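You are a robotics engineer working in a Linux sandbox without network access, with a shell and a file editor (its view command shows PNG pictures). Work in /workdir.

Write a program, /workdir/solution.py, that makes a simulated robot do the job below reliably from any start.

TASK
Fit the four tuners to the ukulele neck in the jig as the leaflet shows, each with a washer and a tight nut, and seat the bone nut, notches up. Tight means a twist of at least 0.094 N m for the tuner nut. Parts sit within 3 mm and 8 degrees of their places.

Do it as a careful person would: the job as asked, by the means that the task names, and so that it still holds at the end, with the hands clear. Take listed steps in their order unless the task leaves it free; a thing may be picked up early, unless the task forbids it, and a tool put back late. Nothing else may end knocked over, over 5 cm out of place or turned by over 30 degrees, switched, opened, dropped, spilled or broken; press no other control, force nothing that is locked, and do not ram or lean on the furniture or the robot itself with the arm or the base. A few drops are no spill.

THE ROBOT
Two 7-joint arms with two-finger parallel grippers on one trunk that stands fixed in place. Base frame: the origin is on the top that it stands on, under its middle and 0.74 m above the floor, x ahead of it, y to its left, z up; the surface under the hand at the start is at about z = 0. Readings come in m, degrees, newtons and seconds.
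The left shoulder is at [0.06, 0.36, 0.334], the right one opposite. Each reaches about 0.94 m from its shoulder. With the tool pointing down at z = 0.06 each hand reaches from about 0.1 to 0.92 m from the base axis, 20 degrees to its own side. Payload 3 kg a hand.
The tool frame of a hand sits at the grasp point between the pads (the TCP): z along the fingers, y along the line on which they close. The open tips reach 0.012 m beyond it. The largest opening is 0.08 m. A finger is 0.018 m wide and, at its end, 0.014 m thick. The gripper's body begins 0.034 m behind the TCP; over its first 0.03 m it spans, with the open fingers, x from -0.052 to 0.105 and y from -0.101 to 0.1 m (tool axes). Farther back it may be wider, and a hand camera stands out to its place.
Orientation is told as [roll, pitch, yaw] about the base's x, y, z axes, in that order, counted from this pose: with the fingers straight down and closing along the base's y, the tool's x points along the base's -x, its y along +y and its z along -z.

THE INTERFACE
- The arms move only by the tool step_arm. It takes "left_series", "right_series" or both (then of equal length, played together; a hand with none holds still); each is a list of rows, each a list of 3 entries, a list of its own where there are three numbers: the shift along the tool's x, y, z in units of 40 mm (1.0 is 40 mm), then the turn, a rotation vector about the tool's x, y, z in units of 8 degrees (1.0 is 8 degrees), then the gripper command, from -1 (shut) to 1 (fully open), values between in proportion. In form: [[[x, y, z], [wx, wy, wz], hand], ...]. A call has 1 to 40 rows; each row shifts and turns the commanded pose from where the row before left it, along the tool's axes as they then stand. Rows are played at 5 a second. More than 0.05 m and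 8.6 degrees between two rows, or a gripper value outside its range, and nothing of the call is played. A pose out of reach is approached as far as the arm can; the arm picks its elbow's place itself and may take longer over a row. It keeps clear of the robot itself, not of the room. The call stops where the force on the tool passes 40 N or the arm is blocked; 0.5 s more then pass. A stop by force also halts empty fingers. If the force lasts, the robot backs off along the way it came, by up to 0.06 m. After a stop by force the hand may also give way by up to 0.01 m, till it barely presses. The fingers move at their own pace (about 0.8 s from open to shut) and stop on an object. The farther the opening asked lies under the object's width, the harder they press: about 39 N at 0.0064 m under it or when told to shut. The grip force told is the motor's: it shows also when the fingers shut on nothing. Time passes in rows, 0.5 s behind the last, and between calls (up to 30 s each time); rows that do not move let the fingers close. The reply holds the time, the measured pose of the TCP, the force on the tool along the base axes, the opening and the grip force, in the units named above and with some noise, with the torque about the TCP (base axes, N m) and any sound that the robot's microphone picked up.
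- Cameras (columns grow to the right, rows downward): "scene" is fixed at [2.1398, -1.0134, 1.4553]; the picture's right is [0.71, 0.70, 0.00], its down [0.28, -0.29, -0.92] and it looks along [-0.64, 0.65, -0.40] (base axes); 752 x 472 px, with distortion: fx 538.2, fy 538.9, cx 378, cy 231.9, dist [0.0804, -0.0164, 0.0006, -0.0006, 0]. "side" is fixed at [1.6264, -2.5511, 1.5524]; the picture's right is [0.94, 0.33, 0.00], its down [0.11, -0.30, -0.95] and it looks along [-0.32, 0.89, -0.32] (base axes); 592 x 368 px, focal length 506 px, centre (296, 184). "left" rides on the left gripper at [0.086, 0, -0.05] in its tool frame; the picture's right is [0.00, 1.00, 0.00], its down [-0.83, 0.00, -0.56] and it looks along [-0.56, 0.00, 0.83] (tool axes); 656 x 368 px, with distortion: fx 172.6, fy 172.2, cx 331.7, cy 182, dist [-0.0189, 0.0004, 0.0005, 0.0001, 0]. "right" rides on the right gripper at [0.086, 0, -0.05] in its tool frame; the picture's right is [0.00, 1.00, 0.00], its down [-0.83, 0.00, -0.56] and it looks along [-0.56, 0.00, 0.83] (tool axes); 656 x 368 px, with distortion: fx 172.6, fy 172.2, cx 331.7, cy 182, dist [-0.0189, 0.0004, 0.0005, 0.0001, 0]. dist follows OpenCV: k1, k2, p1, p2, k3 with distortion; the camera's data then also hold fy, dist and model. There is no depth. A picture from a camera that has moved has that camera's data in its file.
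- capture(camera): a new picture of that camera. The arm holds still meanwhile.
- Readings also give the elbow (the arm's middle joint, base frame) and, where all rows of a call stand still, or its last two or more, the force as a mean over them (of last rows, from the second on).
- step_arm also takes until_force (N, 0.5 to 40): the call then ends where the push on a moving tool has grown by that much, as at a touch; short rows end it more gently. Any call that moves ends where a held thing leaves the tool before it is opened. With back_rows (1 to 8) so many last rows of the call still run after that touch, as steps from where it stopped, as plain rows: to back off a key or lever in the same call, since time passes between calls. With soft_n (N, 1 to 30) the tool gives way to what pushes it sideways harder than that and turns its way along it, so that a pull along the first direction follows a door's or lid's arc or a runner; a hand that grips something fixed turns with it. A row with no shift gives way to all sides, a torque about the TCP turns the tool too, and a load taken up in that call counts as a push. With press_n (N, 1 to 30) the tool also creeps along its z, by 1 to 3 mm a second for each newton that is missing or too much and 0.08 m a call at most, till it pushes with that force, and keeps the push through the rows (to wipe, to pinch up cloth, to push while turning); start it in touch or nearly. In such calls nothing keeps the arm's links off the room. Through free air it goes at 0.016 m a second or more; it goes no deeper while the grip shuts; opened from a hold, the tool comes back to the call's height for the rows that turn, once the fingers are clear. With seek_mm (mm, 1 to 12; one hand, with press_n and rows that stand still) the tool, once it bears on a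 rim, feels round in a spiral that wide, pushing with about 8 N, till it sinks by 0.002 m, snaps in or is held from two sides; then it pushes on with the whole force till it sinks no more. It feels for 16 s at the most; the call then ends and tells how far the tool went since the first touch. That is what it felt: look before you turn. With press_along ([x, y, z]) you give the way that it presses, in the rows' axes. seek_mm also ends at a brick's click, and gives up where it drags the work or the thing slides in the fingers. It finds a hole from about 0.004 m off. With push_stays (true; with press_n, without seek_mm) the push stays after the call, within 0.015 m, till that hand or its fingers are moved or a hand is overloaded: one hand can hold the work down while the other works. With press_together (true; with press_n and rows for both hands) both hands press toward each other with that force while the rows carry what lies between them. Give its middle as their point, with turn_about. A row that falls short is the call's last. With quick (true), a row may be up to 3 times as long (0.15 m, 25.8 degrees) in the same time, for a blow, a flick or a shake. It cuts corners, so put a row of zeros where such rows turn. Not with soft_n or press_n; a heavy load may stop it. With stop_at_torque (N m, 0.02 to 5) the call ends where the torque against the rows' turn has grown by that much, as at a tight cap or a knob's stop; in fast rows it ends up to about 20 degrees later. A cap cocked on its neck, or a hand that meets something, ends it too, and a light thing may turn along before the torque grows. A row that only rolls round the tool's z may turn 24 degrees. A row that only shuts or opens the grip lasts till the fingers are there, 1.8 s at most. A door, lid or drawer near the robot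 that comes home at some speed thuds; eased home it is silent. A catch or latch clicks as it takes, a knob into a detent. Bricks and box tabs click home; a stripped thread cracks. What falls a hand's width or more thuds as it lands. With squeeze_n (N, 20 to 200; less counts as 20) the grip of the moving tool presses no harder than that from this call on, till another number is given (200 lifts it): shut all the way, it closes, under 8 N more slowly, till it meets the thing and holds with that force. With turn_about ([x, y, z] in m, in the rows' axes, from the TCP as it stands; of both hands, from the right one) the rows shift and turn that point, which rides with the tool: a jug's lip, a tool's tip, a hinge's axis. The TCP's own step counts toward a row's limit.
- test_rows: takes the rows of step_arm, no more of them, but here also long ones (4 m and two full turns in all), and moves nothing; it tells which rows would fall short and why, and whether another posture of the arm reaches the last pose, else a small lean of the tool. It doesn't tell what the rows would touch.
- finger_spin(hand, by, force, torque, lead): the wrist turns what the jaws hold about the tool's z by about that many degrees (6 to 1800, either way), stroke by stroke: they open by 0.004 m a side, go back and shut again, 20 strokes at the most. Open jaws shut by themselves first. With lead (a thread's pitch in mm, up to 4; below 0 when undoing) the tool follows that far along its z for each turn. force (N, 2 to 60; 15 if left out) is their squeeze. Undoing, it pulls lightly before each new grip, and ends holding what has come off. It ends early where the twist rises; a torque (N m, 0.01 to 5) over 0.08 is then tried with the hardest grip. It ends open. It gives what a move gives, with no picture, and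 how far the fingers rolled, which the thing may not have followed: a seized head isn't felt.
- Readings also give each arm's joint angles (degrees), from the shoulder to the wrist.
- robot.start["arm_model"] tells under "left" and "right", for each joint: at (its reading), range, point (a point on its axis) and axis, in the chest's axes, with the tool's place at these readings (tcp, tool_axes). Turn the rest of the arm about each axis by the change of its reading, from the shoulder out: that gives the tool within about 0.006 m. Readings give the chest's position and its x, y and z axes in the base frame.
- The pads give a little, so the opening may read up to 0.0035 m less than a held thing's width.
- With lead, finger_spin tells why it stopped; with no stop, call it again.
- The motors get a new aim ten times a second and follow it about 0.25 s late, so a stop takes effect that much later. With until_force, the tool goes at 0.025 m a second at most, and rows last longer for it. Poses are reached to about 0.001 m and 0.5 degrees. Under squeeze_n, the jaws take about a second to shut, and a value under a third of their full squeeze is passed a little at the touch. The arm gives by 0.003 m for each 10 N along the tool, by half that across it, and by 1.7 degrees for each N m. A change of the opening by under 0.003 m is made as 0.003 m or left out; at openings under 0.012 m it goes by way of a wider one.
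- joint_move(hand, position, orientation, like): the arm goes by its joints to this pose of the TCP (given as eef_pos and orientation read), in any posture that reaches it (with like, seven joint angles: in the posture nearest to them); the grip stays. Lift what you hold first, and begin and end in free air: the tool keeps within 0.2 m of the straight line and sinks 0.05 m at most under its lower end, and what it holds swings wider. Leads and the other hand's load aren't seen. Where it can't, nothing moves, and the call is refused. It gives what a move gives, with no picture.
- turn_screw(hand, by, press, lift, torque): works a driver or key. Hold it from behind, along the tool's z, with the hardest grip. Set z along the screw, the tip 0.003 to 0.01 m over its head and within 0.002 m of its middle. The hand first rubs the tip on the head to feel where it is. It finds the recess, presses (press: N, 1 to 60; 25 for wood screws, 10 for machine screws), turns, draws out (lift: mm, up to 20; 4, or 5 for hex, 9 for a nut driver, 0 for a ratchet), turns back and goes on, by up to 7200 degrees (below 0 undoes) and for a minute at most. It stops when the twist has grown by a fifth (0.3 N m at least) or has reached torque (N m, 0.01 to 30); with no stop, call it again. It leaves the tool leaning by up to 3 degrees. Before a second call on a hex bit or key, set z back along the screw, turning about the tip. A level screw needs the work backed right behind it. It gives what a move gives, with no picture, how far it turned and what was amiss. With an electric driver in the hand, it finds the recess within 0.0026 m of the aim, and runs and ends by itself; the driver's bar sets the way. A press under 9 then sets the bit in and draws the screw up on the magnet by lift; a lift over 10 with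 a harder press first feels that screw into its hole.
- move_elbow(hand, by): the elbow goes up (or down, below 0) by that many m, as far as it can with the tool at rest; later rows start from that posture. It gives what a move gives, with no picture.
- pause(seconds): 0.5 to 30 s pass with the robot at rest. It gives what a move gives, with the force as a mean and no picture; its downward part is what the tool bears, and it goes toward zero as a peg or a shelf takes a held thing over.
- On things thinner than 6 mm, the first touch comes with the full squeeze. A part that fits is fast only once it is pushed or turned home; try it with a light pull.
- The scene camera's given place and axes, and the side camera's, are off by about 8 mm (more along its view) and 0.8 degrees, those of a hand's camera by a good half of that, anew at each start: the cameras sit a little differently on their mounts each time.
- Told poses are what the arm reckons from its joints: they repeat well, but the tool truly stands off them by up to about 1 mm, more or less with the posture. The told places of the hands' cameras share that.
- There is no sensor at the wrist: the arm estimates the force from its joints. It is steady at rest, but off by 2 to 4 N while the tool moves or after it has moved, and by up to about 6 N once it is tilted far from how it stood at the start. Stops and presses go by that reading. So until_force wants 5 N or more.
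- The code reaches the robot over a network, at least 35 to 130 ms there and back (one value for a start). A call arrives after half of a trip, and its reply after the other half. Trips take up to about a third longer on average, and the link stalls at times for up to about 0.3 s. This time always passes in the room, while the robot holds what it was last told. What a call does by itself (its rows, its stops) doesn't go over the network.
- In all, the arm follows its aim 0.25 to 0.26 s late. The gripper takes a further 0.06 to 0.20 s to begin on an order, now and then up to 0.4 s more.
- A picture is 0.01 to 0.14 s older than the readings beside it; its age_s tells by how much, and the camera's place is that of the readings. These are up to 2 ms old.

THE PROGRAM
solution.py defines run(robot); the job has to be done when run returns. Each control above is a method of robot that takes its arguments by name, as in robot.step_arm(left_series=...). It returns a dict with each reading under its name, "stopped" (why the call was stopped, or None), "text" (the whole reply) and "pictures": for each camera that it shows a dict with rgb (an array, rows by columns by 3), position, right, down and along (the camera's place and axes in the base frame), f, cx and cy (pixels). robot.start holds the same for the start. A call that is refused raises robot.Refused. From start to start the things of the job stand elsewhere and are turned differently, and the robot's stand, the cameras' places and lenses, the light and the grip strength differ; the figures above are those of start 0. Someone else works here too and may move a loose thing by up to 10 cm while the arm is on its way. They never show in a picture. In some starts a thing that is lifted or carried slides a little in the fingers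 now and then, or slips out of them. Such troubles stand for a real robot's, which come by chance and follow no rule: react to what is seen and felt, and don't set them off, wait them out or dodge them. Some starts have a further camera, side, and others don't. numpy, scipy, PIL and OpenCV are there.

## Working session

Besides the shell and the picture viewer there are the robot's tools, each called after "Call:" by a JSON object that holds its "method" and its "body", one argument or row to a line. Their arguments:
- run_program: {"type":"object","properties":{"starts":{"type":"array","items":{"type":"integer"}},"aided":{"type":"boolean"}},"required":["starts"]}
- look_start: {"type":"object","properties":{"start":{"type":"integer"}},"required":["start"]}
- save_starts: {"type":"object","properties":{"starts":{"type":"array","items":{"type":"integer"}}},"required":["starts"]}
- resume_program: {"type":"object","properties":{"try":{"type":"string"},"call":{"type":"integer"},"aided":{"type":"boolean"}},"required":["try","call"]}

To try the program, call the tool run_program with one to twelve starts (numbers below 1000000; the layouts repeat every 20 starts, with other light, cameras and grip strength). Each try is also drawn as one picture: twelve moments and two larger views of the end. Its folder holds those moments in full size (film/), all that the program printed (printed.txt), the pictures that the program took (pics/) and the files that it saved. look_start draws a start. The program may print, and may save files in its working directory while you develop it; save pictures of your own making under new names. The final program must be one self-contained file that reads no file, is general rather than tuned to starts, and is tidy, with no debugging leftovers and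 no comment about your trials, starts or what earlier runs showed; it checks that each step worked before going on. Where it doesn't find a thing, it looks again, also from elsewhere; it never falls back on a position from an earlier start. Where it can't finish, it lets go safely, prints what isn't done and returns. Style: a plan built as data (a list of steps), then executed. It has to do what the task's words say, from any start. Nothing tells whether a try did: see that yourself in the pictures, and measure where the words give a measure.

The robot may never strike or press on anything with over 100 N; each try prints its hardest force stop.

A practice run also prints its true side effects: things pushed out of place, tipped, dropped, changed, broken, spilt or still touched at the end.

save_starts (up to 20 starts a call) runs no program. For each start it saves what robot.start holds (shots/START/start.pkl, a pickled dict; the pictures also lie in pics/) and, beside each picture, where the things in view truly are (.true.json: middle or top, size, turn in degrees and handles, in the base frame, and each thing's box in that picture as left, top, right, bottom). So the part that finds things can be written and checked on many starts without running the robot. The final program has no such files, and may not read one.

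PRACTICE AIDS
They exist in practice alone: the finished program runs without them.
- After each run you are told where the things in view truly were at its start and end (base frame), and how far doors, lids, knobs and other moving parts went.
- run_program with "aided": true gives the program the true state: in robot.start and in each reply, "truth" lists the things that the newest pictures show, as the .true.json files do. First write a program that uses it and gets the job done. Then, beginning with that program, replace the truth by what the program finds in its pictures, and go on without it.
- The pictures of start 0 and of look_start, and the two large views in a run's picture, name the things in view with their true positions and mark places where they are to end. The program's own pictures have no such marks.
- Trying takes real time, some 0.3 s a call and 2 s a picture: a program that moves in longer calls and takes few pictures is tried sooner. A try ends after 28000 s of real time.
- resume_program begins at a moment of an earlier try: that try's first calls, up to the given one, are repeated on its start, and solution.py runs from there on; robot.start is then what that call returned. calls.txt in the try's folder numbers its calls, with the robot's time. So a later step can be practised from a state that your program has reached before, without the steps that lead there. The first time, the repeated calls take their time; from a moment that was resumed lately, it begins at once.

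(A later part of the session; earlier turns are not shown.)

```bash
cd /workdir; cat src/70_stock*
```

```text
# ---------------------------------------------------------------- keeping track of things

OVERVIEWS = [(560, -40, 180), (480, -40, 180), (470, -220, 90), (430, -40, 0)]  # tool x, y and yaw
SURVEY = [(90, 0, 90), (90, 120, 90), (-90, 120, 90), (-90, 0, 90), (0, -60, 0)]  # ahead, outward and yaw
SURVEY_CENTRES = [(70, -350, 10), (70, 350, 10), (70, -110, 10), (70, 110, 10)]  # on the mat
HEAD_MIDDLE = (0, -150, HEAD_TOP)


def over_posts(height, yaws, side=0):
    return [shift(x, y, height) @ turn(Z, yaw) for x, y in POSTS if x * side >= 0 for yaw in yaws]


SEATS = {  # in the jig's frame
    TUNERS[1]: over_posts(POCKET_FLOOR, [0], 1),
    TUNERS[-1]: over_posts(POCKET_FLOOR, [180], -1),
    NECK: [np.eye(4)],
    WASHER: over_posts(HEAD_TOP, range(0, 360, 30)),
    NUT: over_posts(HEAD_TOP + WASHER_HEIGHT, range(0, 360, 30)),
    BONE: [shift(0, SLOT_Y, SLOT_FLOOR) @ turn(Z, yaw) for yaw in (-90, 90)]}


def flat_distance(first, second):
    return np.linalg.norm((np.asarray(first) - second)[:2])


def is_at_jig_height(neck, tolerance):
    """Whether the neck lies level at the height where nothing but the jig holds it."""
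    return abs(neck[2, 3]) < tolerance and tilt(neck) < 3


class Stock(Bench):
    """The bench, kept up to date from pictures."""

    def __init__(self, robot):
        super().__init__(robot)
        self.mat = self.leaflet = self.jig = self.neck = None
        self.calibrated = []
        self.mirages = []  # places where a part was believed to be and was not
        self.losses = []  # kind and place of the parts that were lost, and the arm that had them
        self.fresh_loss = False

    def parts(self, kind):
        return [thing for thing in self.things if thing.kind is kind]

    def fitted(self, kind):
        return [part for part in self.parts(kind) if part.seat is not None]

    def loose(self, kind):
        return [part for part in self.parts(kind) if part.seat is None]

    def missing(self, kind):
        return kind.count - len(self.parts(kind))

    def vacant(self, part):
        """The seats for a part that no other one has taken."""
        taken = [other.seat[:3, 3] for other in self.fitted(part.kind) if other is not part]
        return [seat for seat in SEATS[part.shape] if all(flat_distance(seat[:3, 3], place) > 5 for place in taken)]

    def seat_near(self, part):
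        """The vacant seat that a part is in or right above, if any."""
        local, centre = inverse(self.jig.pose) @ part.pose, part.shape.centre
        seats = [seat for seat in self.vacant(part)
                 if flat_distance(apply(seat, centre), apply(local, centre)) < 3 and local[2, 3] > seat[2, 3] - 5]
        return min(seats, key=lambda seat: gap(seat, local)[1], default=None)

    def seat_of(self, part):
        """The seat in which a part is seen to sit, if any."""
        seat, local = self.seat_near(part), inverse(self.jig.pose) @ part.pose
        if seat is None:
            return None
        distance, angle = gap(seat, local)
        if part.shape is WASHER:  # its post keeps it in place, and its shine blurs its tilt
            return seat if distance < 3 and tilt(local) < 15 else None
        return seat if distance < 2.2 and angle < 7 else None

    def ground(self):
        return Ground([self.mat, self.jig] + [self.neck] * (self.neck.seat is not None))

    def screens(self, place, but=None):
        """The things that may hide a place from a camera."""
        return [thing for thing in self.things
                if thing is not but and (thing.kind is None or flat_distance(thing.centre, place) < 100)]

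    def forget(self, part):
        self.things.remove(part)
        self.mirages.append(part.centre)

    def note_loss(self, part, arm=None):
        self.losses.append((part.kind, part.centre, arm))
        self.fresh_loss = True

    def mirages_at(self, place):
        return sum(flat_distance(place, mirage) < 7 for mirage in self.mirages)

    def move_jig(self, pose):
        self.jig.put(pose)
        for thing in self.things:
            if thing.seat is not None:
                thing.put(pose @ thing.seat)

    # ------------------------------------------------------------ the jig and the neck

    def find_fixtures(self):
        """Find the mat, the leaflet, the jig and the neck from high above."""
        arm, views, tuners = self.call_on(self.right), [], self.fitted(TUNER_KIND)
        for x, y, yaw in OVERVIEWS[:4 if self.things else 3]:  # the last one is close to the leaflet
            self.travel(arm, tool_down((x, y + self.swing, 290), yaw))
            views.append(arm.look())
        mat = self.mat.pose if self.calibrated else find_mat(views)
        leaflet, _ = find_flat(LEAFLET, mat @ shift(-207), (30, 130), 6, views)
        neck, neck_score = find_upright_neck(mat, views)
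        if neck_score < 0.4:
            neck, neck_score = find_fallen_neck(mat, self.neck.pose if self.things else mat, views)
        if tuners and is_at_jig_height(neck, 5):
            jig, jig_score = fit(NECK, levelled(neck), views, FLAT), neck_score
        else:
            jig, jig_score = find_flat(JIG, self.jig.pose if self.calibrated else mat,
                                       (110, 110) if self.swing else (40, 60), 12, views, [Thing(NECK, neck), *tuners])
        if neck_score < 0.35 or jig_score < (0.25 if tuners else 0.4):
            raise Trouble("the jig and the neck were not both found")
        if not self.things:
            self.things = [Thing(shape, mat) for shape in (MAT, LEAFLET, JIG, NECK)]
            self.mat, self.leaflet, self.jig, self.neck = self.things
        for thing, pose in zip(self.things, (mat, leaflet, jig, neck)):
            thing.put(pose)
        self.move_jig(jig)

    def calibrate(self, name):
        """Measure where a camera sits on its hand, from views of the jig all round."""
        arm, views = self.call_on(getattr(self, name)), []
        for yaw, y, height in ((0, -150, 100), (90, -150, 100), (180, -150, 100), (180, 20, 170), (0, 60, 170)):
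            views += self.looks(arm, apply(self.jig.pose, (0, y, BLOCK_TOP)), [(30, 0)], height, -yaw * arm.side)
        before = arm.mount
        jig = fit_mount(arm, JIG, self.jig.pose, views, (10, 8, 6) + COARSE, [self.neck])
        if match(JIG, jig, views, [self.neck]) < 0.55:
            arm.mount = before
            raise Astray(f"the {name} camera's pictures do not agree on the jig")
        self.move_jig(jig)
        self.mat.put(best_fit(MAT, [self.mat.pose, jig], views, (2, 2, 0, 0, 0, 0.5), COARSE[1:], self.things[1:4])[0])
        self.calibrated.append(arm)

    def look_at_head(self, arm, yaw=None):
        return self.looks(arm, apply(self.jig.pose, HEAD_MIDDLE), AROUND, 105, yaw, 3)

    def refit_jig(self, views):
        """Correct the jig's place, by the neck once that is in it; tells whether the pictures show it."""
        frame = self.jig.pose @ shift(*HEAD_MIDDLE)
        shape, hiding = (JIG, self.things[3:]) if self.neck.seat is None else (NECK, self.things[4:])
        hiding = [thing for thing in hiding if thing in self.screens(frame[:3, 3])]
        pose = fit(shape, self.jig.pose, views, (2, 2, 0, 0, 0, 0.3), COARSE, hiding, frame)
        shown = match(shape, pose, views, hiding) > 0.3
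        if shown:
            self.move_jig(pose)
        return shown

    def measure_jig(self, arm, yaw=None):
        views = self.look_at_head(arm, yaw)
        if not self.refit_jig(views):
            raise Astray("the jig is not where it was")
        return views

    def measure_neck(self):
        """Measure from close by how the neck lies."""
        arm, views = self.call_on(self.left), []
        for y, height, count in ((HEAD_MIDDLE[1], 100, 3), (60, 130, 2)):
            place = apply(self.neck.pose, NECK_AXIS + y * Y)
            views += self.looks(arm, place + max(0, HEAD_TOP - place[2]) * Z, AROUND, height, count=count)
        poses = search(NECK, scattered([self.neck.pose], NECK_AXIS, 4000, (5, 8, 5), (2, 8, 2)), views, 2.5, 8, 4)
        pose, score = best_fit(NECK, [self.neck.pose, *poses], views, (3, 3, 3, 2, 2, 1), (6, 5) + COARSE, self.things[4:])
        if score < 0.3:
            raise Astray("the neck is not where it was")
        self.neck.put(pose)
        return views

    # ------------------------------------------------------------ the small parts

    def is_distinct(self, part):
        """Whether a part is not merely another one, seen again."""
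        return all(np.linalg.norm(part.centre - other.centre) > 8 for other in self.things[4:]
                   if other is not part and (other.kind is part.kind or other.seat is None))

    def is_new(self, part):
        """Whether a part that was made out in pictures can be one of the missing ones."""
        return (self.missing(part.kind) > 0 and self.is_distinct(part)
                and (not part.score or all(part.clearance(other) > -1.5 for other in self.things[4:])))

    def is_plain(self, part, views):
        """Whether pictures from afar leave no doubt of a part; stray edges and corners resemble rings."""
        tilted = tilt(part.pose) > 15
        return (part.score > part.kind.sure + 0.1 * tilted and not (tilted and part.shape in (WASHER, NUT))
                and not self.mirages_at(part.centre)
                and (part.kind is not NUT_KIND or tint(NUT_KIND, part.centre, views, self.things[:4]) > 0.07))

    def notice(self, kind, views, centre):
        """Add the missing parts of a kind that the pictures show plainly; gives the doubtful ones, likeliest first."""
        def is_open(spot):
            return (-150 < apply(inverse(self.mat.pose), spot)[0] < 258 and flat_distance(spot, centre) < 330
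                    and all(part.shape.distance(apply(inverse(part.pose), [spot]))[0] > 4 for part in self.things[4:]))

        ground, cells, hunches = self.ground(), centre + grid(steps(230, 1.5), steps(230, 1.5))[:, :, 0], []
        pegs = apply(self.mat.pose, outline(PEGS, PEG_SHOULDER + 1)) if kind is WASHER_KIND else []
        places = sorted(spots(kind, cells, views, ground, self.things[:4]), key=self.mirages_at)
        for candidates, thorough, most in ((pegs, False, 4), (places, False, 10), (places, True, 4)):
            found = [identify(kind, spot, views, ground, self.screens(spot), thorough)
                     for spot in list(filter(is_open, candidates))[:most + self.missing(kind)] if self.missing(kind)]
            for part in sorted(found, key=lambda part: -part.score):
                on_post = kind is NUT_KIND and self.seat_near(part) is not None
                if part.score > 0.75 * kind.sure and self.is_new(part) and not on_post:
                    (self.things if self.is_plain(part, views) else hunches).append(part)
        hunches.sort(key=lambda part: self.mirages_at(part.centre) - part.score)
        mere_spots = [Thing(kind.shapes[0], shift(*spot - kind.anchor), kind) for spot in filter(is_open, places)
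                      if kind in (NUT_KIND, BONE_KIND) or self.swing]
        return hunches[:2] + mere_spots[:3]

    def follow_up(self, hunches):
        """Keep those of some doubtful parts that two close looks bear out."""
        refuted = []
        for part in filter(self.is_new, hunches):
            place = part.centre
            if len(refuted) < 5 and all(flat_distance(place, other) > 7 for other in refuted):
                self.things.append(part)
                arm = self.call_on(self.arms_for(place)[0])
                if not (self.inspect(arm, part) and self.inspect(arm, part, 80)):
                    refuted.append(place)
        self.mirages += refuted

    def survey(self, centre, kinds):
        """Look for missing parts about a place on the mat."""
        centre = apply(self.mat.pose, centre)
        arm, views = self.call_on(self.arms_for(centre)[0]), []
        for ahead, outward, yaw in SURVEY:
            target = np.clip(centre + (ahead, outward * arm.side, 0), (300, -600, 10), (640, 600, 10))
            views += self.looks(arm, target, [(50, 0)], 190, -yaw * arm.side)
        for hunches in [self.notice(kind, views, centre) for kind in kinds if self.missing(kind)]:
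            self.follow_up(hunches)

    def search_head(self, kind):
        """Look for a part that has fallen into one of its seats or onto the neck's head."""
        views, hunches = self.measure_jig(self.call_on(self.arms_for(self.jig.centre)[0])), []
        hiding = self.screens(apply(self.jig.pose, HEAD_MIDDLE))
        for shape in kind.shapes:
            seated = [raised(self.jig.pose @ seat @ turn(Z, yaw), height) for yaw in steps(12, 6)
                      for seat in self.vacant(Thing(shape, self.jig.pose, kind)) for height in np.arange(0, 8, 1.6)]
            options = [(seated, 0.28)] if seated else []
            if shape in (WASHER, NUT):
                places = apply(self.jig.pose, grid(steps(30, 1.5), steps(52, 1.5) - 152, [HEAD_TOP]))
                options.append((spread(kind.flat_turns, places), 0.8 * kind.sure))
            for poses, least in options:
                found = [Thing(shape, pose, kind, match(shape, pose, views, hiding))
                         for pose in search(shape, np.array(poses), views, 1.0, 1, 8)]
                hunches += [part for part in found if part.score > least]
        self.follow_up(sorted(hunches, key=lambda part: -part.score))

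    def find_missing(self, kind):
        """Look for the parts of a kind that are not accounted for, first where they were lost."""
        self.losses, self.fresh_loss = [loss for loss in self.losses if self.missing(loss[0])], False
        losses = [loss[1:] for loss in self.losses[::-1] if loss[0] is kind][:2]
        kinds = sorted(KINDS, key=lambda other: other is not kind)[:4 if self.swing else 1]
        for place, _ in losses:
            near_head = flat_distance(place, apply(self.jig.pose, HEAD_MIDDLE)) < 110
            if self.missing(kind) and near_head and (kind is TUNER_KIND or self.neck.seat is not None):
                self.search_head(kind)
            if self.missing(kind):
                self.survey(apply(inverse(self.mat.pose), place), kinds)
        for arm in {arm.name: arm for _, arm in losses if arm and kind is WASHER_KIND and self.missing(kind)}.values():
            self.tip_out(arm, apply(self.mat.pose, (145, 60 * arm.side, MAT_TOP)))
        for centre in sorted(SURVEY_CENTRES, key=lambda centre: sum(
                flat_distance(apply(self.mat.pose, centre), place) for place, _ in losses)):
            if self.missing(kind):
                self.survey(centre, kinds)

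    def least_match(self, part):
        """Less proof is needed of a part at a seat, where it is expected and partly hidden."""
        return part.kind.sure * (1.0 if self.seat_near(part) is None else 0.7)

    def second_look(self, part, views):
        """What the pictures show where a part is believed to be."""
        spot = apply(part.pose, part.kind.anchor_of(part.shape))
        scene = part.kind, spot, views, self.ground(), self.screens(spot, part)
        found = identify(*scene, False, [part.pose])
        if found.score < self.least_match(part) + 0.1 or tilt(found.pose) > 3:
            found = max(found, identify(*scene, True, [found.pose]), key=lambda option: option.score)
        return found

    def inspect(self, arm, part, swing=0):
        """Look at a part and its neighbours till it is seen where it was last seen; tells whether it is there."""
        for _ in range(3):
            place = part.centre
            try:
                views = self.looks(arm, place, AROUND, 105, tool_yaw(arm.aim) + swing, 3)
            except Trouble:
                self.forget(part)
                raise
            if self.seat_near(part) is not None:
                self.refit_jig(views)
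            neighbours = [other for kind in KINDS for other in self.loose(kind)
                          if other is not part and flat_distance(other.centre, place) < 60]
            for other in [part] + neighbours:
                found = self.second_look(other, views)
                if found.score > (self.least_match(found) if other is part else other.score):
                    other.shape, other.score = found.shape, found.score
                    other.put(found.pose)
                elif other is part or found.score < 0.6 * other.kind.sure:
                    self.forget(other)
            if part in self.things and not self.is_distinct(part):
                self.things.remove(part)
            if part not in self.things or np.linalg.norm(part.centre - place) < 3.5:
                return part in self.things
            swing = 80
        self.forget(part)
        return False

    def locate(self, kind):
        """A loose part of a kind, seen from close by: one that lies on the work, or else one that stands well."""
        for _ in range(4):
            if self.fresh_loss or not self.loose(kind):
                self.find_missing(kind)
            if not self.loose(kind):
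                break
            part = min(self.loose(kind), key=lambda part: (
                part.snags + tilt(part.pose) / 60 - part.score - 9 * (part.centre[2] > BLOCK_TOP)))
            if self.inspect(self.call_on(self.arms_for(part.centre)[0]), part):
                return part
            self.note_loss(part)
        self.things = [thing for thing in self.things if thing.kind is None or thing.seat is not None]
        raise Trouble(f"no loose {kind.name} was found")  # it may have been taken for another part
```

```bash
cd /workdir; cat src/50_arm* src/60_bench*
```

```text
# ---------------------------------------------------------------- an arm

class Arm:
    """One arm, its gripper and its camera."""

    def __init__(self, robot, name):
        self.robot, self.name = robot, name
        self.side = 1 if name == "left" else -1
        self.shoulder = np.add(robot.start["arm_model"][name]["point"][0], robot.start["chest position"]) * 1000
        self.load, self.hold, self.held_width = None, np.eye(4), 0.0  # what it carries, and how
        self.read(robot.start)
        self.easy_joints = self.joints
        self.aim, self.aim_doubt, self.asked_opening = self.pose, 0.3, self.opening
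        picture = robot.start["pictures"][name]
        camera = shift(*np.array(picture["position"]) * 1000)
        axes = np.stack([picture["right"], picture["down"], picture["along"]], 1)
        camera[:3, :3] = Rotation.from_matrix(axes).as_matrix()
        self.mount = self.told_mount = inverse(self.pose) @ camera

    def read(self, reply):
        self.reply = reply
        self.pose = shift(*np.array(reply[self.name + "_eef_pos"]) * 1000)
        angles = reply[self.name + "_orientation"]
        self.pose[:3, :3] = Rotation.from_euler("xyz", angles, degrees=True).as_matrix()
        self.pose = self.pose @ FINGERS_DOWN
        self.opening, self.joints = reply[self.name + "_width"] * 1000, list(reply[self.name + "_joint angles"])
        if self.load:
            self.load.put(self.pose @ self.hold)

    @property
    def flipped(self):
        """Whether the wrist has turned over, which cuts the arm's reach."""
        return abs(self.joints[4]) > 100

    def holds(self, width):
        return width - 3.5 < self.opening < width + 2.5

    @property
    def has_slipped(self):
        """Whether the load has turned in the jaws or has left them."""
        return self.load is not None and not self.holds(self.held_width)

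    def row(self, motion=np.eye(4)):
        return [(motion[:3, 3] / 40).tolist(), (turn_vector(motion) / 8).tolist(),
                float(np.clip(self.asked_opening / 40 - 1, -1, 1))]

    def rows_through(self, poses, stride, swing):
        way = [self.aim, *between([self.aim, *poses], stride, swing)]
        return [self.row(inverse(start) @ end) for start, end in zip(way, way[1:])]

    def play(self, rows, **options):
        """Play rows; tells whether all of them were played."""
        for first in range(0, len(rows), 40):
            self.read(self.robot.step_arm(**{self.name + "_series": rows[first:first + 40]}, **options))
            if self.reply["stopped"] or any("out of reach" in key for key in self.reply):
                return False
        return True

    def move(self, *poses, stride=35.0, swing=8.0, **options):
        """Go through the poses in straight lines; tells whether nothing stopped the move."""
        whole = self.play(self.rows_through(poses, stride, swing) + [self.row()] * 2, **options)
        self.aim_doubt += 0.03 + (gap(self.aim, poses[-1])[0] / 250) ** 2
        self.aim = poses[-1]
        distance, angle = gap(self.aim, self.pose)
        if not whole or distance > 1.5 + 4 * ("until_force" in options):
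            self.forget_aim()
        elif distance < 1.5:  # readings scatter about the commanded pose, so they are averaged
            share = self.aim_doubt / (self.aim_doubt + 1)
            self.aim, self.aim_doubt = blend(self.aim, self.pose, share), share
        return whole and distance < 12 and angle < 4

    def feel(self, pose, stride, force):
        """Move towards a pose till something is in the way; a touch counts when it is felt twice."""
        for _ in range(4):
            before = self.pose
            if self.move(pose, stride=stride, until_force=force) or self.has_slipped or gap(before, self.pose)[0] < 1.2:
                return

    def forget_aim(self):
        self.aim, self.aim_doubt = self.pose, 1.0

    def can_follow(self, poses):
        rows = self.rows_through(poses, 400, 45)[:40]
        return not any("fall short" in key for key in self.robot.test_rows(**{self.name + "_series": rows}))

    def grip(self, opening, squeeze=200):
        self.asked_opening = opening
        self.play([self.row()], squeeze_n=squeeze)

    def centre_jaws(self, pose):
        """Nudge the jaws till their middle is that of a tool pose."""
        for _ in range(3):
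            miss = (inverse(self.pose) @ pose)[1, 3]
            if abs(miss) > 0.25:
                self.move(self.aim @ shift(0, 0.8 * miss, 0))

    def look(self):
        return View(self.robot.capture(camera=self.name)["pictures"][self.name], self)

    def viewpoint(self, eye, yaw, pitch=0.0):
        """The tool pose that has the camera at the eye; pitch turns its view downward."""
        return shift(*eye) @ turn(Z, yaw) @ turn(Y, pitch) @ FINGERS_DOWN @ shift(*-self.mount[:3, 3])

    def wrist(self, pose):
        """Where the forearm ends at a tool pose, and the angle of the last joint there."""
        inward = apply(inverse(pose), self.shoulder + 100 * Z) * (1, 1, 0)
        return apply(pose, 88 * unit(inward) - 207 * Z), wrap(self.side * bearing(inward) + 45) - 45

    def reaches(self, pose, spare=10.0, nearest=195.0):
        """Whether the elbow and the last joint, with degrees to spare, allow a tool pose."""
        wrist, roll = self.wrist(pose)
        return nearest < np.linalg.norm(wrist - self.shoulder) < 690 and abs(roll + 45) < 164 - spare

    def strain(self, pose):
        """A cost that grows towards the ends of the ranges of the elbow and the last joint."""
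        wrist, roll = self.wrist(pose)
        return 20 * ((roll + 45) / 164) ** 4 + 2 * max(0, 220 - np.linalg.norm(wrist - self.shoulder))

    def forearm(self, pose):
        """The forearm at a tool pose, with the elbow up."""
        wrist = self.wrist(pose)[0]
        span = np.linalg.norm(self.shoulder - wrist)
        rise = np.arccos(np.clip((span ** 2 + 393 ** 2 - 327 ** 2) / (2 * span * 393), -1, 1))
        slope = np.degrees(np.arcsin((self.shoulder - wrist)[2] / span) + rise)
        return Thing(FOREARM, shift(*wrist) @ turn(Z, bearing(self.shoulder - wrist)) @ turn(Y, 90 - slope))

    def sweep(self, start, end):
        """Poses from start to end that turn the hand the way that the last joint allows."""
        about_this = (self.side * (self.wrist(end)[1] - self.wrist(start)[1])
                      + wrap(bearing(end[:3, 3] - self.shoulder) - bearing(start[:3, 3] - self.shoulder)))
        whole = about_this + wrap(tool_yaw(end) - tool_yaw(start) - about_this)
        unturned = about(end[:3, 3], turn(Z, -whole)) @ end
        count = int(max(1, np.ceil(abs(whole) / 24)))
        way = [blend(start, unturned, (i + 1) / count) for i in range(count)]
        return [about(pose[:3, 3], turn(Z, whole * (i + 1) / count)) @ pose for i, pose in enumerate(way)]


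# ---------------------------------------------------------------- the bench: free ways and looks

DETOURS = [(0, 0, 1)] + [(ahead, outward, first_rise)  # how a way leaves its ends; the share that it rises first
                         for ahead, outward in ((60, 0), (40, 70), (130, 0)) for first_rise in (1, 0.4, 0)]
AROUND = [(20, 55), (85, 0), (20, -55), (0, 0), (85, 65), (85, -65), (140, 0)]  # camera behind and aside of a point


class Bench:
    """What stands where, and moving the arms among it."""

    def __init__(self, robot):
        self.robot = robot
        self.left, self.right = Arm(robot, "left"), Arm(robot, "right")
        self.things = []
        self.swing = 0.0  # added to the yaw of all looks, so that a second look differs from the first

    def other(self, arm):
        return self.right if arm is self.left else self.left

    def room(self, arm, pose, opening=None, ignore=None):
        """The least gap around an arm at a tool pose: as things are now, or planned with an opening."""
        moving = [Thing(finger_shape(round(opening or max(arm.opening, arm.asked_opening))), pose),
                  Thing(HAND, pose), arm.forearm(pose)]
        standing = [thing for thing in self.things if thing not in (ignore, arm.load)]
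        if not opening:
            other = self.other(arm)
            standing += [Thing(HAND, other.pose), Thing(finger_shape(round(other.opening)), other.pose)]
            moving += [Thing(arm.load.shape, pose @ arm.hold)] if arm.load else []
        return min([part.low[2] for part in moving] + [part.clearance(thing) for part in moving for thing in standing])

    def route(self, arm, end):
        """A way to a pose that is free and within reach: straight, or else over and round things."""
        ends = arm.aim, end
        tight = [(pose[:3, 3], self.room(arm, pose) - 1) for pose in ends]

        def free(pose):
            needed = min([9.0] + [room + 0.2 * np.linalg.norm(pose[:3, 3] - place) for place, room in tight])
            at_an_end = any(np.linalg.norm(pose[:3, 3] - place) < 40 for place, _ in tight)
            return (at_an_end or arm.reaches(pose, 0)) and self.room(arm, pose) >= needed

        def free_way(way):
            poses = list(between(way, 12, 7))
            return all(map(free, poses[::4])) and all(map(free, poses))

        @lru_cache
        def leg(which, height, detour):
            (ahead, outward, first_rise), pose = DETOURS[detour], ends[which]
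            rise = max(0, height - pose[2, 3])
            way = [pose] + [raised(pose, first_rise * rise)] * 2 + [shift(ahead, outward * arm.side, rise) @ pose]
            return way if free_way(way) else None

        options = [(0, 0, 0)] + sorted(
            itertools.product((50, 90, 130, 170, 215), *[range(len(DETOURS))] * 2),
            key=lambda option: option[0] + sum(np.hypot(*DETOURS[detour][:2]) for detour in option[1:]))
        refusals = 0
        for height, leaving, arriving in options:
            out, back = leg(0, height, leaving), leg(1, height, arriving)
            middle = out and back and arm.sweep(out[-1], back[-1])
            if middle and free_way(out[-1:] + middle):
                way = out[1:] + middle + back[-2::-1] if height else middle
                if arm.can_follow(way):
                    return way
                refusals += 1
                if refusals > 12:
                    break
        return None

    def travel(self, arm, end):
        way = self.route(arm, end)
        if way is None:
            raise Trouble(f"no free way for the {arm.name} arm")
        self.follow(arm, way)

    def follow(self, arm, way):
        if not arm.move(*way):
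            raise Trouble(f"the {arm.name} arm was stopped on its way")

    def park(self, arm):
        place, yaw = np.array([480, 520 * arm.side, 260]), -45 * arm.side
        if arm.flipped:
            arm.move(shift(40, 0, max(0, 220 - arm.aim[2, 3])) @ arm.aim)
            arm.read(self.robot.joint_move(hand=arm.name, position=(place / 1000).tolist(),
                                           orientation=[0, 0, yaw], like=arm.easy_joints))
            arm.forget_aim()
        elif np.linalg.norm(arm.aim[:3, 3] - place) > 20:
            self.travel(arm, tool_down(place, yaw))

    def arms_for(self, place):
        return sorted((self.left, self.right), key=lambda arm: np.linalg.norm(arm.shoulder - place))

    def call_on(self, arm):
        """Clear the bench for an arm."""
        self.park(self.other(arm))
        if arm.flipped:
            self.park(arm)
        return arm

    def tip_out(self, arm, place):
        """Tilt a hand over a place, so that a small part that rides on its fingers slides off."""
        upright = tool_down(place + 50 * Z, self.swing - 45 * arm.side)
        self.travel(self.call_on(arm), upright)
        for pose in (upright @ turn(Y, 55), upright):
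            self.travel(arm, pose)

    def looks(self, arm, target, offsets, height=120, yaw=None, count=None):
        """Pictures of a point from camera places (behind, aside) of it, at a yaw that is free."""
        yaw = (tool_yaw(arm.aim) if yaw is None else yaw) + self.swing
        count = count or len(offsets)
        options = itertools.product((0, 20, 35), (0, 35, 70), np.arange(-165, 181, 15))
        for pitch, higher, swing in sorted(options, key=lambda o: 5 * o[0] + 3 * o[1] + abs(o[2])):
            poses = [arm.viewpoint(target + (height + higher + 1.2 * pitch) * Z - behind * level(yaw + swing)
                                   + aside * level(yaw + swing + 90), yaw + swing, pitch)
                     for behind, aside in offsets]
            poses = [pose for pose in poses if arm.reaches(pose, 20, 215) and self.room(arm, pose) > 9][:count]
            way = len(poses) == count and self.route(arm, poses[0])
            if way:
                self.follow(arm, way)
                views = [arm.look()]
                for pose in poses[1:]:
                    way = self.route(arm, pose)
                    if way:
                        self.follow(arm, way)
                        views.append(arm.look())
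                return views
        raise Trouble("no free place to look from")
```

```bash
cd /workdir; ls runs/043_start136 | head -30 | tr '\n' ' '; echo; grep -n -i -E "stopped|trouble|lower the neck|step " runs/043_start136/log.txt | head -40; cat dev/trace.py
```

```text
calls.txt film film.png k013_notice.pkl k016_look12.pkl k019_look12.pkl k029_notice.pkl k032_look16.pkl k035_look16.pkl k038_look13.pkl k039_still13.pkl k040_hold.pkl k040_jig.pkl k041_hold.pkl k041_jig.pkl k044_jig.pkl k044_look13.pkl k047_look14.pkl k048_still14.pkl k049_hold.pkl k049_jig.pkl k050_hold.pkl k050_jig.pkl k053_jig.pkl k053_look14.pkl k056_look15.pkl k057_still15.pkl k058_hold.pkl k058_jig.pkl k059_hold.pkl 
88:== 10 lower the neck over the posts call 334 real 666
95:   STOP 378 step_arm stopped in row 5 (right hand): the held thing left the tool; the commanded pose is now the measured one
96:!! 378 lower the neck over the posts: the right arm was stopped on its way
98:!! 389 lower the neck over the posts: the jig is not where it was
105:!! 442 lower the neck over the posts: the neck's head is not seen where it should be

import functools, io, os, traceback
LOG=open('log.txt','w',buffering=1); CLOG=open('moves.txt','w',buffering=1); TRUTH={}; SHOT=[0]; CALLS=[0]
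def log(*a): print(*a,file=LOG)
def f1(v): return '('+' '.join('%.1f'%x for x in np.ravel(v))+')'
def name_of(t): return t.kind.name if t.kind else 'neck'
def terr(t):
    key={'tuner':'ukulele tuner','nut':'tuner nut','bone nut':'bone','washer':'washer','neck':'ukulele neck'}[name_of(t)]
    c=[np.array(x['centre'])*1000 for x in TRUTH.get('now',[]) if key in x['name']]
    return '' if not c else ' true%+.1f'%min(np.linalg.norm(x-t.centre) for x in c)
def show(j,t): L=inverse(j.jig.pose)@t.pose; return f"{name_of(t)}{'-' if t.shape is TUNERS[-1] else ''} {f1(L[:3,3])} y{bearing(L[:3,0]):.0f} t{tilt(L):.0f} s{t.score:.2f}{terr(t)}"
NAMED={}
for _k,_v in list(globals().items()):
    if isinstance(_v,(Shape,Kind)) or _k in ("Job","Arm","Thing"): NAMED[_k]=_v
NAMED.update(T1=TUNERS[1],T2=TUNERS[-1])
class _P(pickle.Pickler):
    def persistent_id(self,o):
        if o is ROBOT[0]: return 'robot'
        for k,v in NAMED.items():
            if o is v: return k
class _U(pickle.Unpickler):
    def persistent_load(self,k): return ROBOT[0] if k=='robot' else NAMED[k]
ROBOT=[None]
def stash(j,name,**extra):
    r=[a.reply for a in (j.left,j.right)]; j.left.reply=j.right.reply=None
    _P(open(name+'.pkl','wb')).dump(dict(job=j,**extra)); j.left.reply,j.right.reply=r
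def unstash(f): return _U(open(f,'rb')).load()
def vmeta(V): return [dict(n=v.n,name=v.arm.name,tool=v.tool,opening=v.op) for v in V]
def hook(cls,name):
    def deco(f):
        old=getattr(cls,name)
        def new(*a,**k): return f(old,*a,**k)
        setattr(cls,name,new)
        for s in PLAN:
            if s.action is old: object.__setattr__(s,'action',new)
    return deco
class Spy:
    def __init__(s,r): s.r=r; s.start=r.start; s.Refused=r.Refused
    def __getattr__(s,n):
        def call(**k):
            CALLS[0]+=1; out=getattr(s.r,n)(**k)
            if n not in('capture','test_rows'):
                h=k.get('hand') or ('left' if 'left_series' in k else 'right')
                print(CALLS[0],n,h,len(k.get(h+'_series',[])),{a:b for a,b in k.items() if 'series' not in a and a!='hand'} or '',f1(np.array(out[h+'_eef_pos'])*1000),f1(out[h+'_orientation']),'F',f1(out[h+'_contact_force']),'w%.1f'%(out[h+'_width']*1000),'j',f1(out[h+'_joint angles']),(out.get('stopped') or '')[:90],file=CLOG)
            elif n=='capture': print(CALLS[0],'capture',SHOT[0]+1,k['camera'],file=CLOG)
            if n=='capture': SHOT[0]+=1; TRUTH['now']=out.get('truth',[])
            if out.get('stopped') and 'until_force' not in k and n!='finger_spin' or any('out of reach' in x for x in out): log('   STOP',CALLS[0],n,(out.get('stopped') or 'out of reach')[:110])
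            for x in out:
                if 'sound' in x or 'heard' in x: log('   SOUND',CALLS[0],out[x])
            if n=='joint_move': log('   JOINT',CALLS[0],out[k['hand']+'_joint angles'],out.get('stopped'))
            if n=='finger_spin': log('   spin',out.get('fingers rolled'),f1(np.array(out[k['hand']+'_eef_pos'])*1000),(out.get('stopped') or '')[:50])
            return out
        return call
@hook(Arm,'look')
def _(old,a): v=old(a); v.n=SHOT[0]; v.op=a.opening; LASTV.append(v); del LASTV[:-6]; return v
LASTV=[]
def snap(j,tag,V,**extra): stash(j,f'k{V[-1].n:03d}_{tag}',views=vmeta(V),truth=TRUTH.get('now'),**extra)
@hook(Job,'find_fixtures')
def _(old,j):
    old(j); V=LASTV[-3:]; log(' fixtures jig',desc(j.jig.pose),'%.2f'%match(JIG,j.jig.pose,V,[j.neck]),show(j,j.neck),'%.2f'%match(NECK,j.neck.pose,V),'leaf',f1(j.leaflet.pose[:2,3]),'%.2f'%match(LEAFLET,j.leaflet.pose,V))
@hook(Job,'calibrate')
def _(old,j,n): old(j,n); log(' cal',n,desc(j.jig.pose),'%.2f'%match(JIG,j.jig.pose,LASTV[-5:],[j.neck]))
@hook(Job,'notice')
def _(old,j,kind,V,c):
    snap(j,'notice',V); b=list(j.things); H=old(j,kind,V,c)
    for t in j.things:
        if t not in b: log('  noticed',V[-1].n,show(j,t))
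    return H
@hook(Job,'follow_up')
def _(old,j,H):
    for t in [t for t in H if j.is_new(t)][:3]: log('  hunch',show(j,t))
    old(j,H)
@hook(Job,'forget')
def _(old,j,t): log('  forget',show(j,t)); old(j,t)
@hook(Job,'search_head')
def _(old,j,k): log(' search head'); old(j,k)
@hook(Job,'measure_neck')
def _(old,j):
    b=j.neck.pose
    try: return old(j)
    finally: V=LASTV[-5:]; snap(j,'mneck',V); L=inverse(j.jig.pose)@j.neck.pose; log('  neck at',V[-1].n,f1(apply(L,HEAD_MIDDLE)-HEAD_MIDDLE),f1(turn_vector(L)),'corr',f1(apply(j.neck.pose,HEAD_MIDDLE)-apply(b,HEAD_MIDDLE)),'m%.2f'%match(NECK,j.neck.pose,V,j.things[4:]))
@hook(Job,'survey')
def _(old,j,c,k): log(' survey',f1(c)); old(j,c,k)
@hook(Job,'second_look')
def _(old,j,p,V):
    snap(j,'look%d'%j.things.index(p),V); f=old(j,p,V); log('  look',V[-1].n,show(j,f),'moved %.1f'%np.linalg.norm(f.centre-p.centre)); return f
@hook(Job,'check_still_there')
def _(old,j,p,v):
    snap(j,'still%d'%j.things.index(p),[v]); h=j.screens(p.centre,p); q=fit(p.shape,p.pose,[v],FLAT,COARSE[2:],h); a,b=support(p.shape,q,[v],h); log('  hover',v.n,'m%.2f w%.0f'%(a/b,b),f1(apply(q,p.shape.centre)-p.centre)); old(j,p,v)
@hook(Job,'take')
def _(old,j,a,p,g,o):
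    q=p.pose@g.pose; r=old(j,a,p,g,o); log('  take',a.name,name_of(p),r,'tilt %.0f yaw %.0f open+%.0f cost %.0f'%(hand_tilt(q),tool_yaw(q),o-g.width,g.cost),'w%.1f'%a.opening,'miss',f1((a.hold-g.hold)[:3,3]) if r else ''); return r
@hook(Job,'set_aside')
def _(old,j,a): p=a.load; old(j,a); log('  set aside',show(j,p))
@hook(Job,'refit_jig')
def _(old,j,V):
    b=j.jig.pose; snap(j,'jig',V); r=old(j,V)
    n=j.jig.pose; d=apply(n,HEAD_MIDDLE)-apply(b,HEAD_MIDDLE); log('  jig',V[-1].n,len(V),r,f1(d[:2]),'m%.2f'%match(JIG if j.neck.seat is None else NECK,n,V,j.things[4:])); return r
def toff(a):
    t=a.load; key={'tuner':'ukulele tuner','nut':'tuner nut','bone nut':'bone','washer':'washer','neck':'ukulele neck'}[name_of(t)]
    c=[np.array(x['centre'])*1000 for x in TRUTH.get('now',[]) if key in x['name']]
    return None if not c else (min(c,key=lambda x:np.linalg.norm(x-t.centre))-t.centre)@a.pose[:3,:3]
@hook(Job,'check_hold')
def _(old,j,a,v):
    p=a.load; b=a.hold; o=toff(a); snap(j,'hold',[v],off=o); m=match(p.shape,p.pose,[v]); old(j,a,v)
    if a.hold is not b or o is not None and np.abs(o).max()>1.6: log('  hold',v.n,'m%.2f w%.1f'%(m,a.opening),'true',o is not None and f1(o),'' if a.hold is b else 'CHANGED '+f1(apply(a.hold,p.shape.centre)-apply(b,p.shape.centre))+f1(turn_vector(a.hold@inverse(b))))
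@hook(Job,'insert')
def _(old,j,a,seat,low):
    m=Arm.feel
    def feel(s,*p): m(s,*p); log('   tap',f1((s.pose-j.over(s,seat,0))[:3,3]))
    Arm.feel=feel
    try: old(j,a,seat,low)
    finally: Arm.feel=m
@hook(Job,'check_tuners')
def _(old,j,V,least):
    log('  tuners',V[-1].n,' '.join('%.2f'%match(t.shape,t.pose,V,j.screens(t.centre,t)) for t in j.fitted(TUNER_KIND))); return old(j,V,least)
@hook(Job,'watch_neck')
def _(old,j,V):
    snap(j,'neck',V); b=j.neck.pose; old(j,V); L=inverse(j.jig.pose)@j.neck.pose; log('  watch',V[-1].n,'head',f1(apply(L,HEAD_MIDDLE)-HEAD_MIDDLE),f1(turn_vector(L)),'corr',f1(apply(j.neck.pose,HEAD_MIDDLE)-apply(b,HEAD_MIDDLE)),'m%.2f'%match(NECK,j.neck.pose,V))
_carry,_run=carry_out,run
def carry_out(j,step):
    n=PLAN.index(step) if step in PLAN else 99; stash(j,'step%02d'%n); log(f'== {n} {step.name} call {CALLS[0]} real {_time.time()-T0:.0f}'); return _carry(j,step)
_print=print
def print(*a,**k):
    _print(*a,**k)
    if 'file' not in k: _print('!!',CALLS[0],*a,file=LOG)
def run(robot):
    global T0; T0=_time.time(); ROBOT[0]=robot=Spy(robot)
    try:
        if robot.start.get('pictures') and not robot.start.get('time_s'): return _run(robot)
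        f,n=open('/workdir/dev/resume.txt').read().split(); j=unstash(f'/workdir/runs/{f}/step{int(n):02d}.pkl')['job']
        reply=robot.pause(seconds=.5)
        for a in (j.left,j.right):
            a.load=None; a.read(reply); a.forget_aim(); a.asked_opening=a.opening; a.told_mount=a.mount
        if os.path.exists('/workdir/dev/resume_extra.py'): exec(open('/workdir/dev/resume_extra.py').read())
        for step in PLAN[int(n):]:
            if not carry_out(j,step): break
    except Exception: log(traceback.format_exc()); raise
    finally: log('end real %.0f calls %d'%(_time.time()-T0,CALLS[0]))
_print2=print
def print(*a,**k):
    import sys
    e=sys.exc_info()[1]
    if 'file' not in k and isinstance(e,FIT_ERRORS): log(traceback.format_exc())
    _print2(*a,**k)
```

```bash
cd /workdir; cat dev/snap.py; cat dev/track.py; cat dev/fake.py
```

```text
exec(open('/workdir/dev/lib.py').read())
NAMED={k:v for k,v in globals().items() if isinstance(v,(Shape,Kind)) or k in ('Job','Arm','Thing')}; NAMED.update(T1=TUNERS[1],T2=TUNERS[-1])
class _U(pickle.Unpickler):
    def persistent_load(self,k): return None if k=='robot' else NAMED[k]
def rd(run): return sorted(glob.glob(f'/workdir/runs/{run}*'),key=len)[0]
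def picsin(d): return sorted((f for f in glob.glob(d+'/pics/*.png') if not f.split('/')[-1].startswith('000')),key=lambda f:int(f.split('/')[-1].split('_')[0]))
def pics(run): return picsin(rd(run))
def snapf(f):
    d=_U(open(f,'rb')).load(); j=d['job']; V=[]; P=picsin(f.rsplit('/',1)[0])
    for m in d.get('views',[]):
        p=P[m['n']-1]; js=json.load(open(p[:-3]+'json')); js['rgb']=cv2.imread(p)[:,:,::-1].copy(); a=getattr(j,m['name']); o=a.pose,a.opening; a.pose,a.opening=m['tool'],m['opening']; V.append(View(js,a)); a.pose,a.opening=o
    return j,V
def SN(run,n,tag=''): return snapf(sorted(glob.glob(rd(run)+f'/k{n:03d}_{tag}*.pkl'))[0])
def f1(v): return '('+' '.join('%.1f'%x for x in np.ravel(v))+')'
def holder(j): return j.left if j.left.load else j.right
import re
def moveviews(run,j):
    """All views of a run, from moves.txt, with the mounts of job j."""
    d=rd(run); P=picsin(d); last={}; V={}
    for l in open(d+'/moves.txt'):
        w=l.split()
        if w[1]=='capture':
            n=int(w[2]); a=getattr(j,w[3]); p=P[n-1]; js=json.load(open(p[:-3]+'json')); js['rgb']=cv2.imread(p)[:,:,::-1].copy()
            o=a.pose,a.opening; a.pose,a.opening=last[w[3]]; V[n]=View(js,a); a.pose,a.opening=o
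        else:
            m=re.search(r'\(([-\d. ]+)\) \(([-\d. ]+)\) F \([^)]*\) w([-\d.]+)',l); T=shift(*map(float,m[1].split())); T[:3,:3]=Rotation.from_euler('xyz',list(map(float,m[2].split())),degrees=True).as_matrix(); last[w[2]]=(T@FINGERS_DOWN,float(m[3]))
    return V
def JOB(run,name): return _U(open(rd(run)+'/'+name+'.pkl','rb')).load()['job']
def crops(V,W,half=30,size=180,per=8,most=16,lab=None):
    ims=[]
    for i,v in enumerate(V):
        w=W if np.ndim(W)==1 else W[i]
        c=v.project(np.array(w,float)[None])[0].astype(int); P=cv2.copyMakeBorder(v.rgb,half,half,half,half,0); c=np.clip(c,0,np.array(v.rgb.shape[1::-1])-1)
        im=cv2.resize(P[c[1]:c[1]+2*half,c[0]:c[0]+2*half],(size,size),interpolation=cv2.INTER_CUBIC); cv2.putText(im,str(lab[i] if lab else i),(3,14),0,.45,(255,255,0)); ims.append(im)
    ims=ims[:most]; ims+=[ims[0]*0]*(-len(ims)%per)
    cv2.imwrite('/workdir/v/a.png',np.vstack([np.hstack(ims[i:i+per]) for i in range(0,len(ims),per)])[:,:,::-1])
import sys
exec(open('/workdir/dev/snap.py').read())
run,key=sys.argv[1:3]; seen=[]; n=0
for f in sorted(glob.glob(rd(run)+'/k*.pkl')):
    d=_U(open(f,'rb')).load(); j=d['job']
    for t in d.get('truth') or []:
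        c=np.array(t['centre'])*1000
        if key in t['name'] and all(np.linalg.norm(s-c)>3 for s in seen) and c[2]<100 and n<25:
            print(f.split('/')[-1][:12],f1(c),'jig',f1(apply(inverse(j.jig.pose),c)),'size',f1(np.array(t['size'])*1000)); seen.append(c); n+=1
exec(open('/workdir/dev/lib.py').read())
START=pickle.load(open('/workdir/shots/0/start.pkl','rb'))
PARTS=pickle.load(open('/workdir/data/parts.pkl','rb'))
KN={k.name:k for k in KINDS}
class FakeRobot:
    start=START
    class Refused(Exception): pass
    def test_rows(self,**k): return {}
def fake_move(self,*poses,**k):
    self.aim=self.pose=poses[-1]; self.opening=self.held_width if self.load else self.asked_opening
    if self.load: self.load.put(self.pose@self.hold)
    return True
def fake_job(s):
    Arm.move=fake_move; Arm.look=lambda self:None; Arm.grip=lambda self,o,q=0:setattr(self,'asked_opening',o); Arm.holds=lambda self,w:True
    Job.check_still_there=Job.check_hold=Job.refit_jig=Job.find_missing=lambda *a,**k:True
    j=Job(FakeRobot()); b,T=BIG(s); j.things=[T[3],T[2],T[0],T[1]]; j.mat,j.leaflet,j.jig,j.neck=j.things
    for k,side,pose,*r in PARTS[s]:
        if k=='washer': continue
        kind=KN[k]; sh=kind.shapes[side<0]
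        if kind is NUT_KIND and tilt(pose)>90: pose=pose@about(NUT.centre,turn(Y,180))
        j.things.append(Thing(sh,pose,kind,.5))
    for x,y in PEGS: j.things.append(Thing(WASHER,j.mat.pose@shift(x,y,18),WASHER_KIND,.8))
    return j
def nm(j,t): return t.kind.name if t.kind else {MAT:'mat',JIG:'jig',NECK:'neck',LEAFLET:'leaf'}[t.shape]
def worst(j,arm,pose,opening):
    mv=dict(fing=Thing(finger_shape(round(opening)),pose),hand=Thing(HAND,pose),fore=arm.forearm(pose))
    return min([(round(float(m.low[2]),1),k,'table') for k,m in mv.items()]+[(round(float(m.clearance(t)),1),k,nm(j,t)) for k,m in mv.items() for t in j.things])
def why(j,part,arm,fits=False,n=6):
    out=[]
    for g in RECIPES[part.shape].grasps:
        p=part.pose@g.pose
        if hand_tilt(p)<50 and (g.lowest is not None or not fits):
            w=min(worst(j,arm,p,g.width+5),worst(j,arm,p,g.width+2),worst(j,arm,drawn_back(p,10),g.width+5))
            out.append((w,arm.reaches(p,3),f'tilt {hand_tilt(p):.0f} yaw {tool_yaw(p):.0f} w{g.width} wr {np.linalg.norm(arm.wrist(p)[0]-arm.shoulder):.0f} j7 {arm.wrist(p)[1]:.0f}'))
    for r in (True,False):
        for o in sorted([o for o in out if o[1]==r],reverse=True)[:n]: print('  ',o)
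def whyroute(j,arm,end):
    start=arm.aim; tight=[(p[:3,3],j.room(arm,p)-1) for p in (start,end)]; print('   from',start[:3,3],round(tool_yaw(start)),'to',end[:3,3],round(tool_yaw(end)),round(hand_tilt(end)),[round(t[1],1) for t in tight])
    for way in list(j.ways(arm,start,end))[::3]:
        for p in between([start]+way,12,7):
            need=min([9.]+[r+.2*np.linalg.norm(p[:3,3]-q) for q,r in tight])
            if not(arm.reaches(p,0) or np.linalg.norm(p[:3,3]-start[:3,3])<40) or j.room(arm,p)<need:
                print('    ',p[:3,3].round(),round(tool_yaw(p)),'wr',round(np.linalg.norm(arm.wrist(p)[0]-arm.shoulder)),round(arm.wrist(p)[1]),worst(j,arm,p,arm.asked_opening),round(j.room(arm,p),1),round(need,1)); break
```

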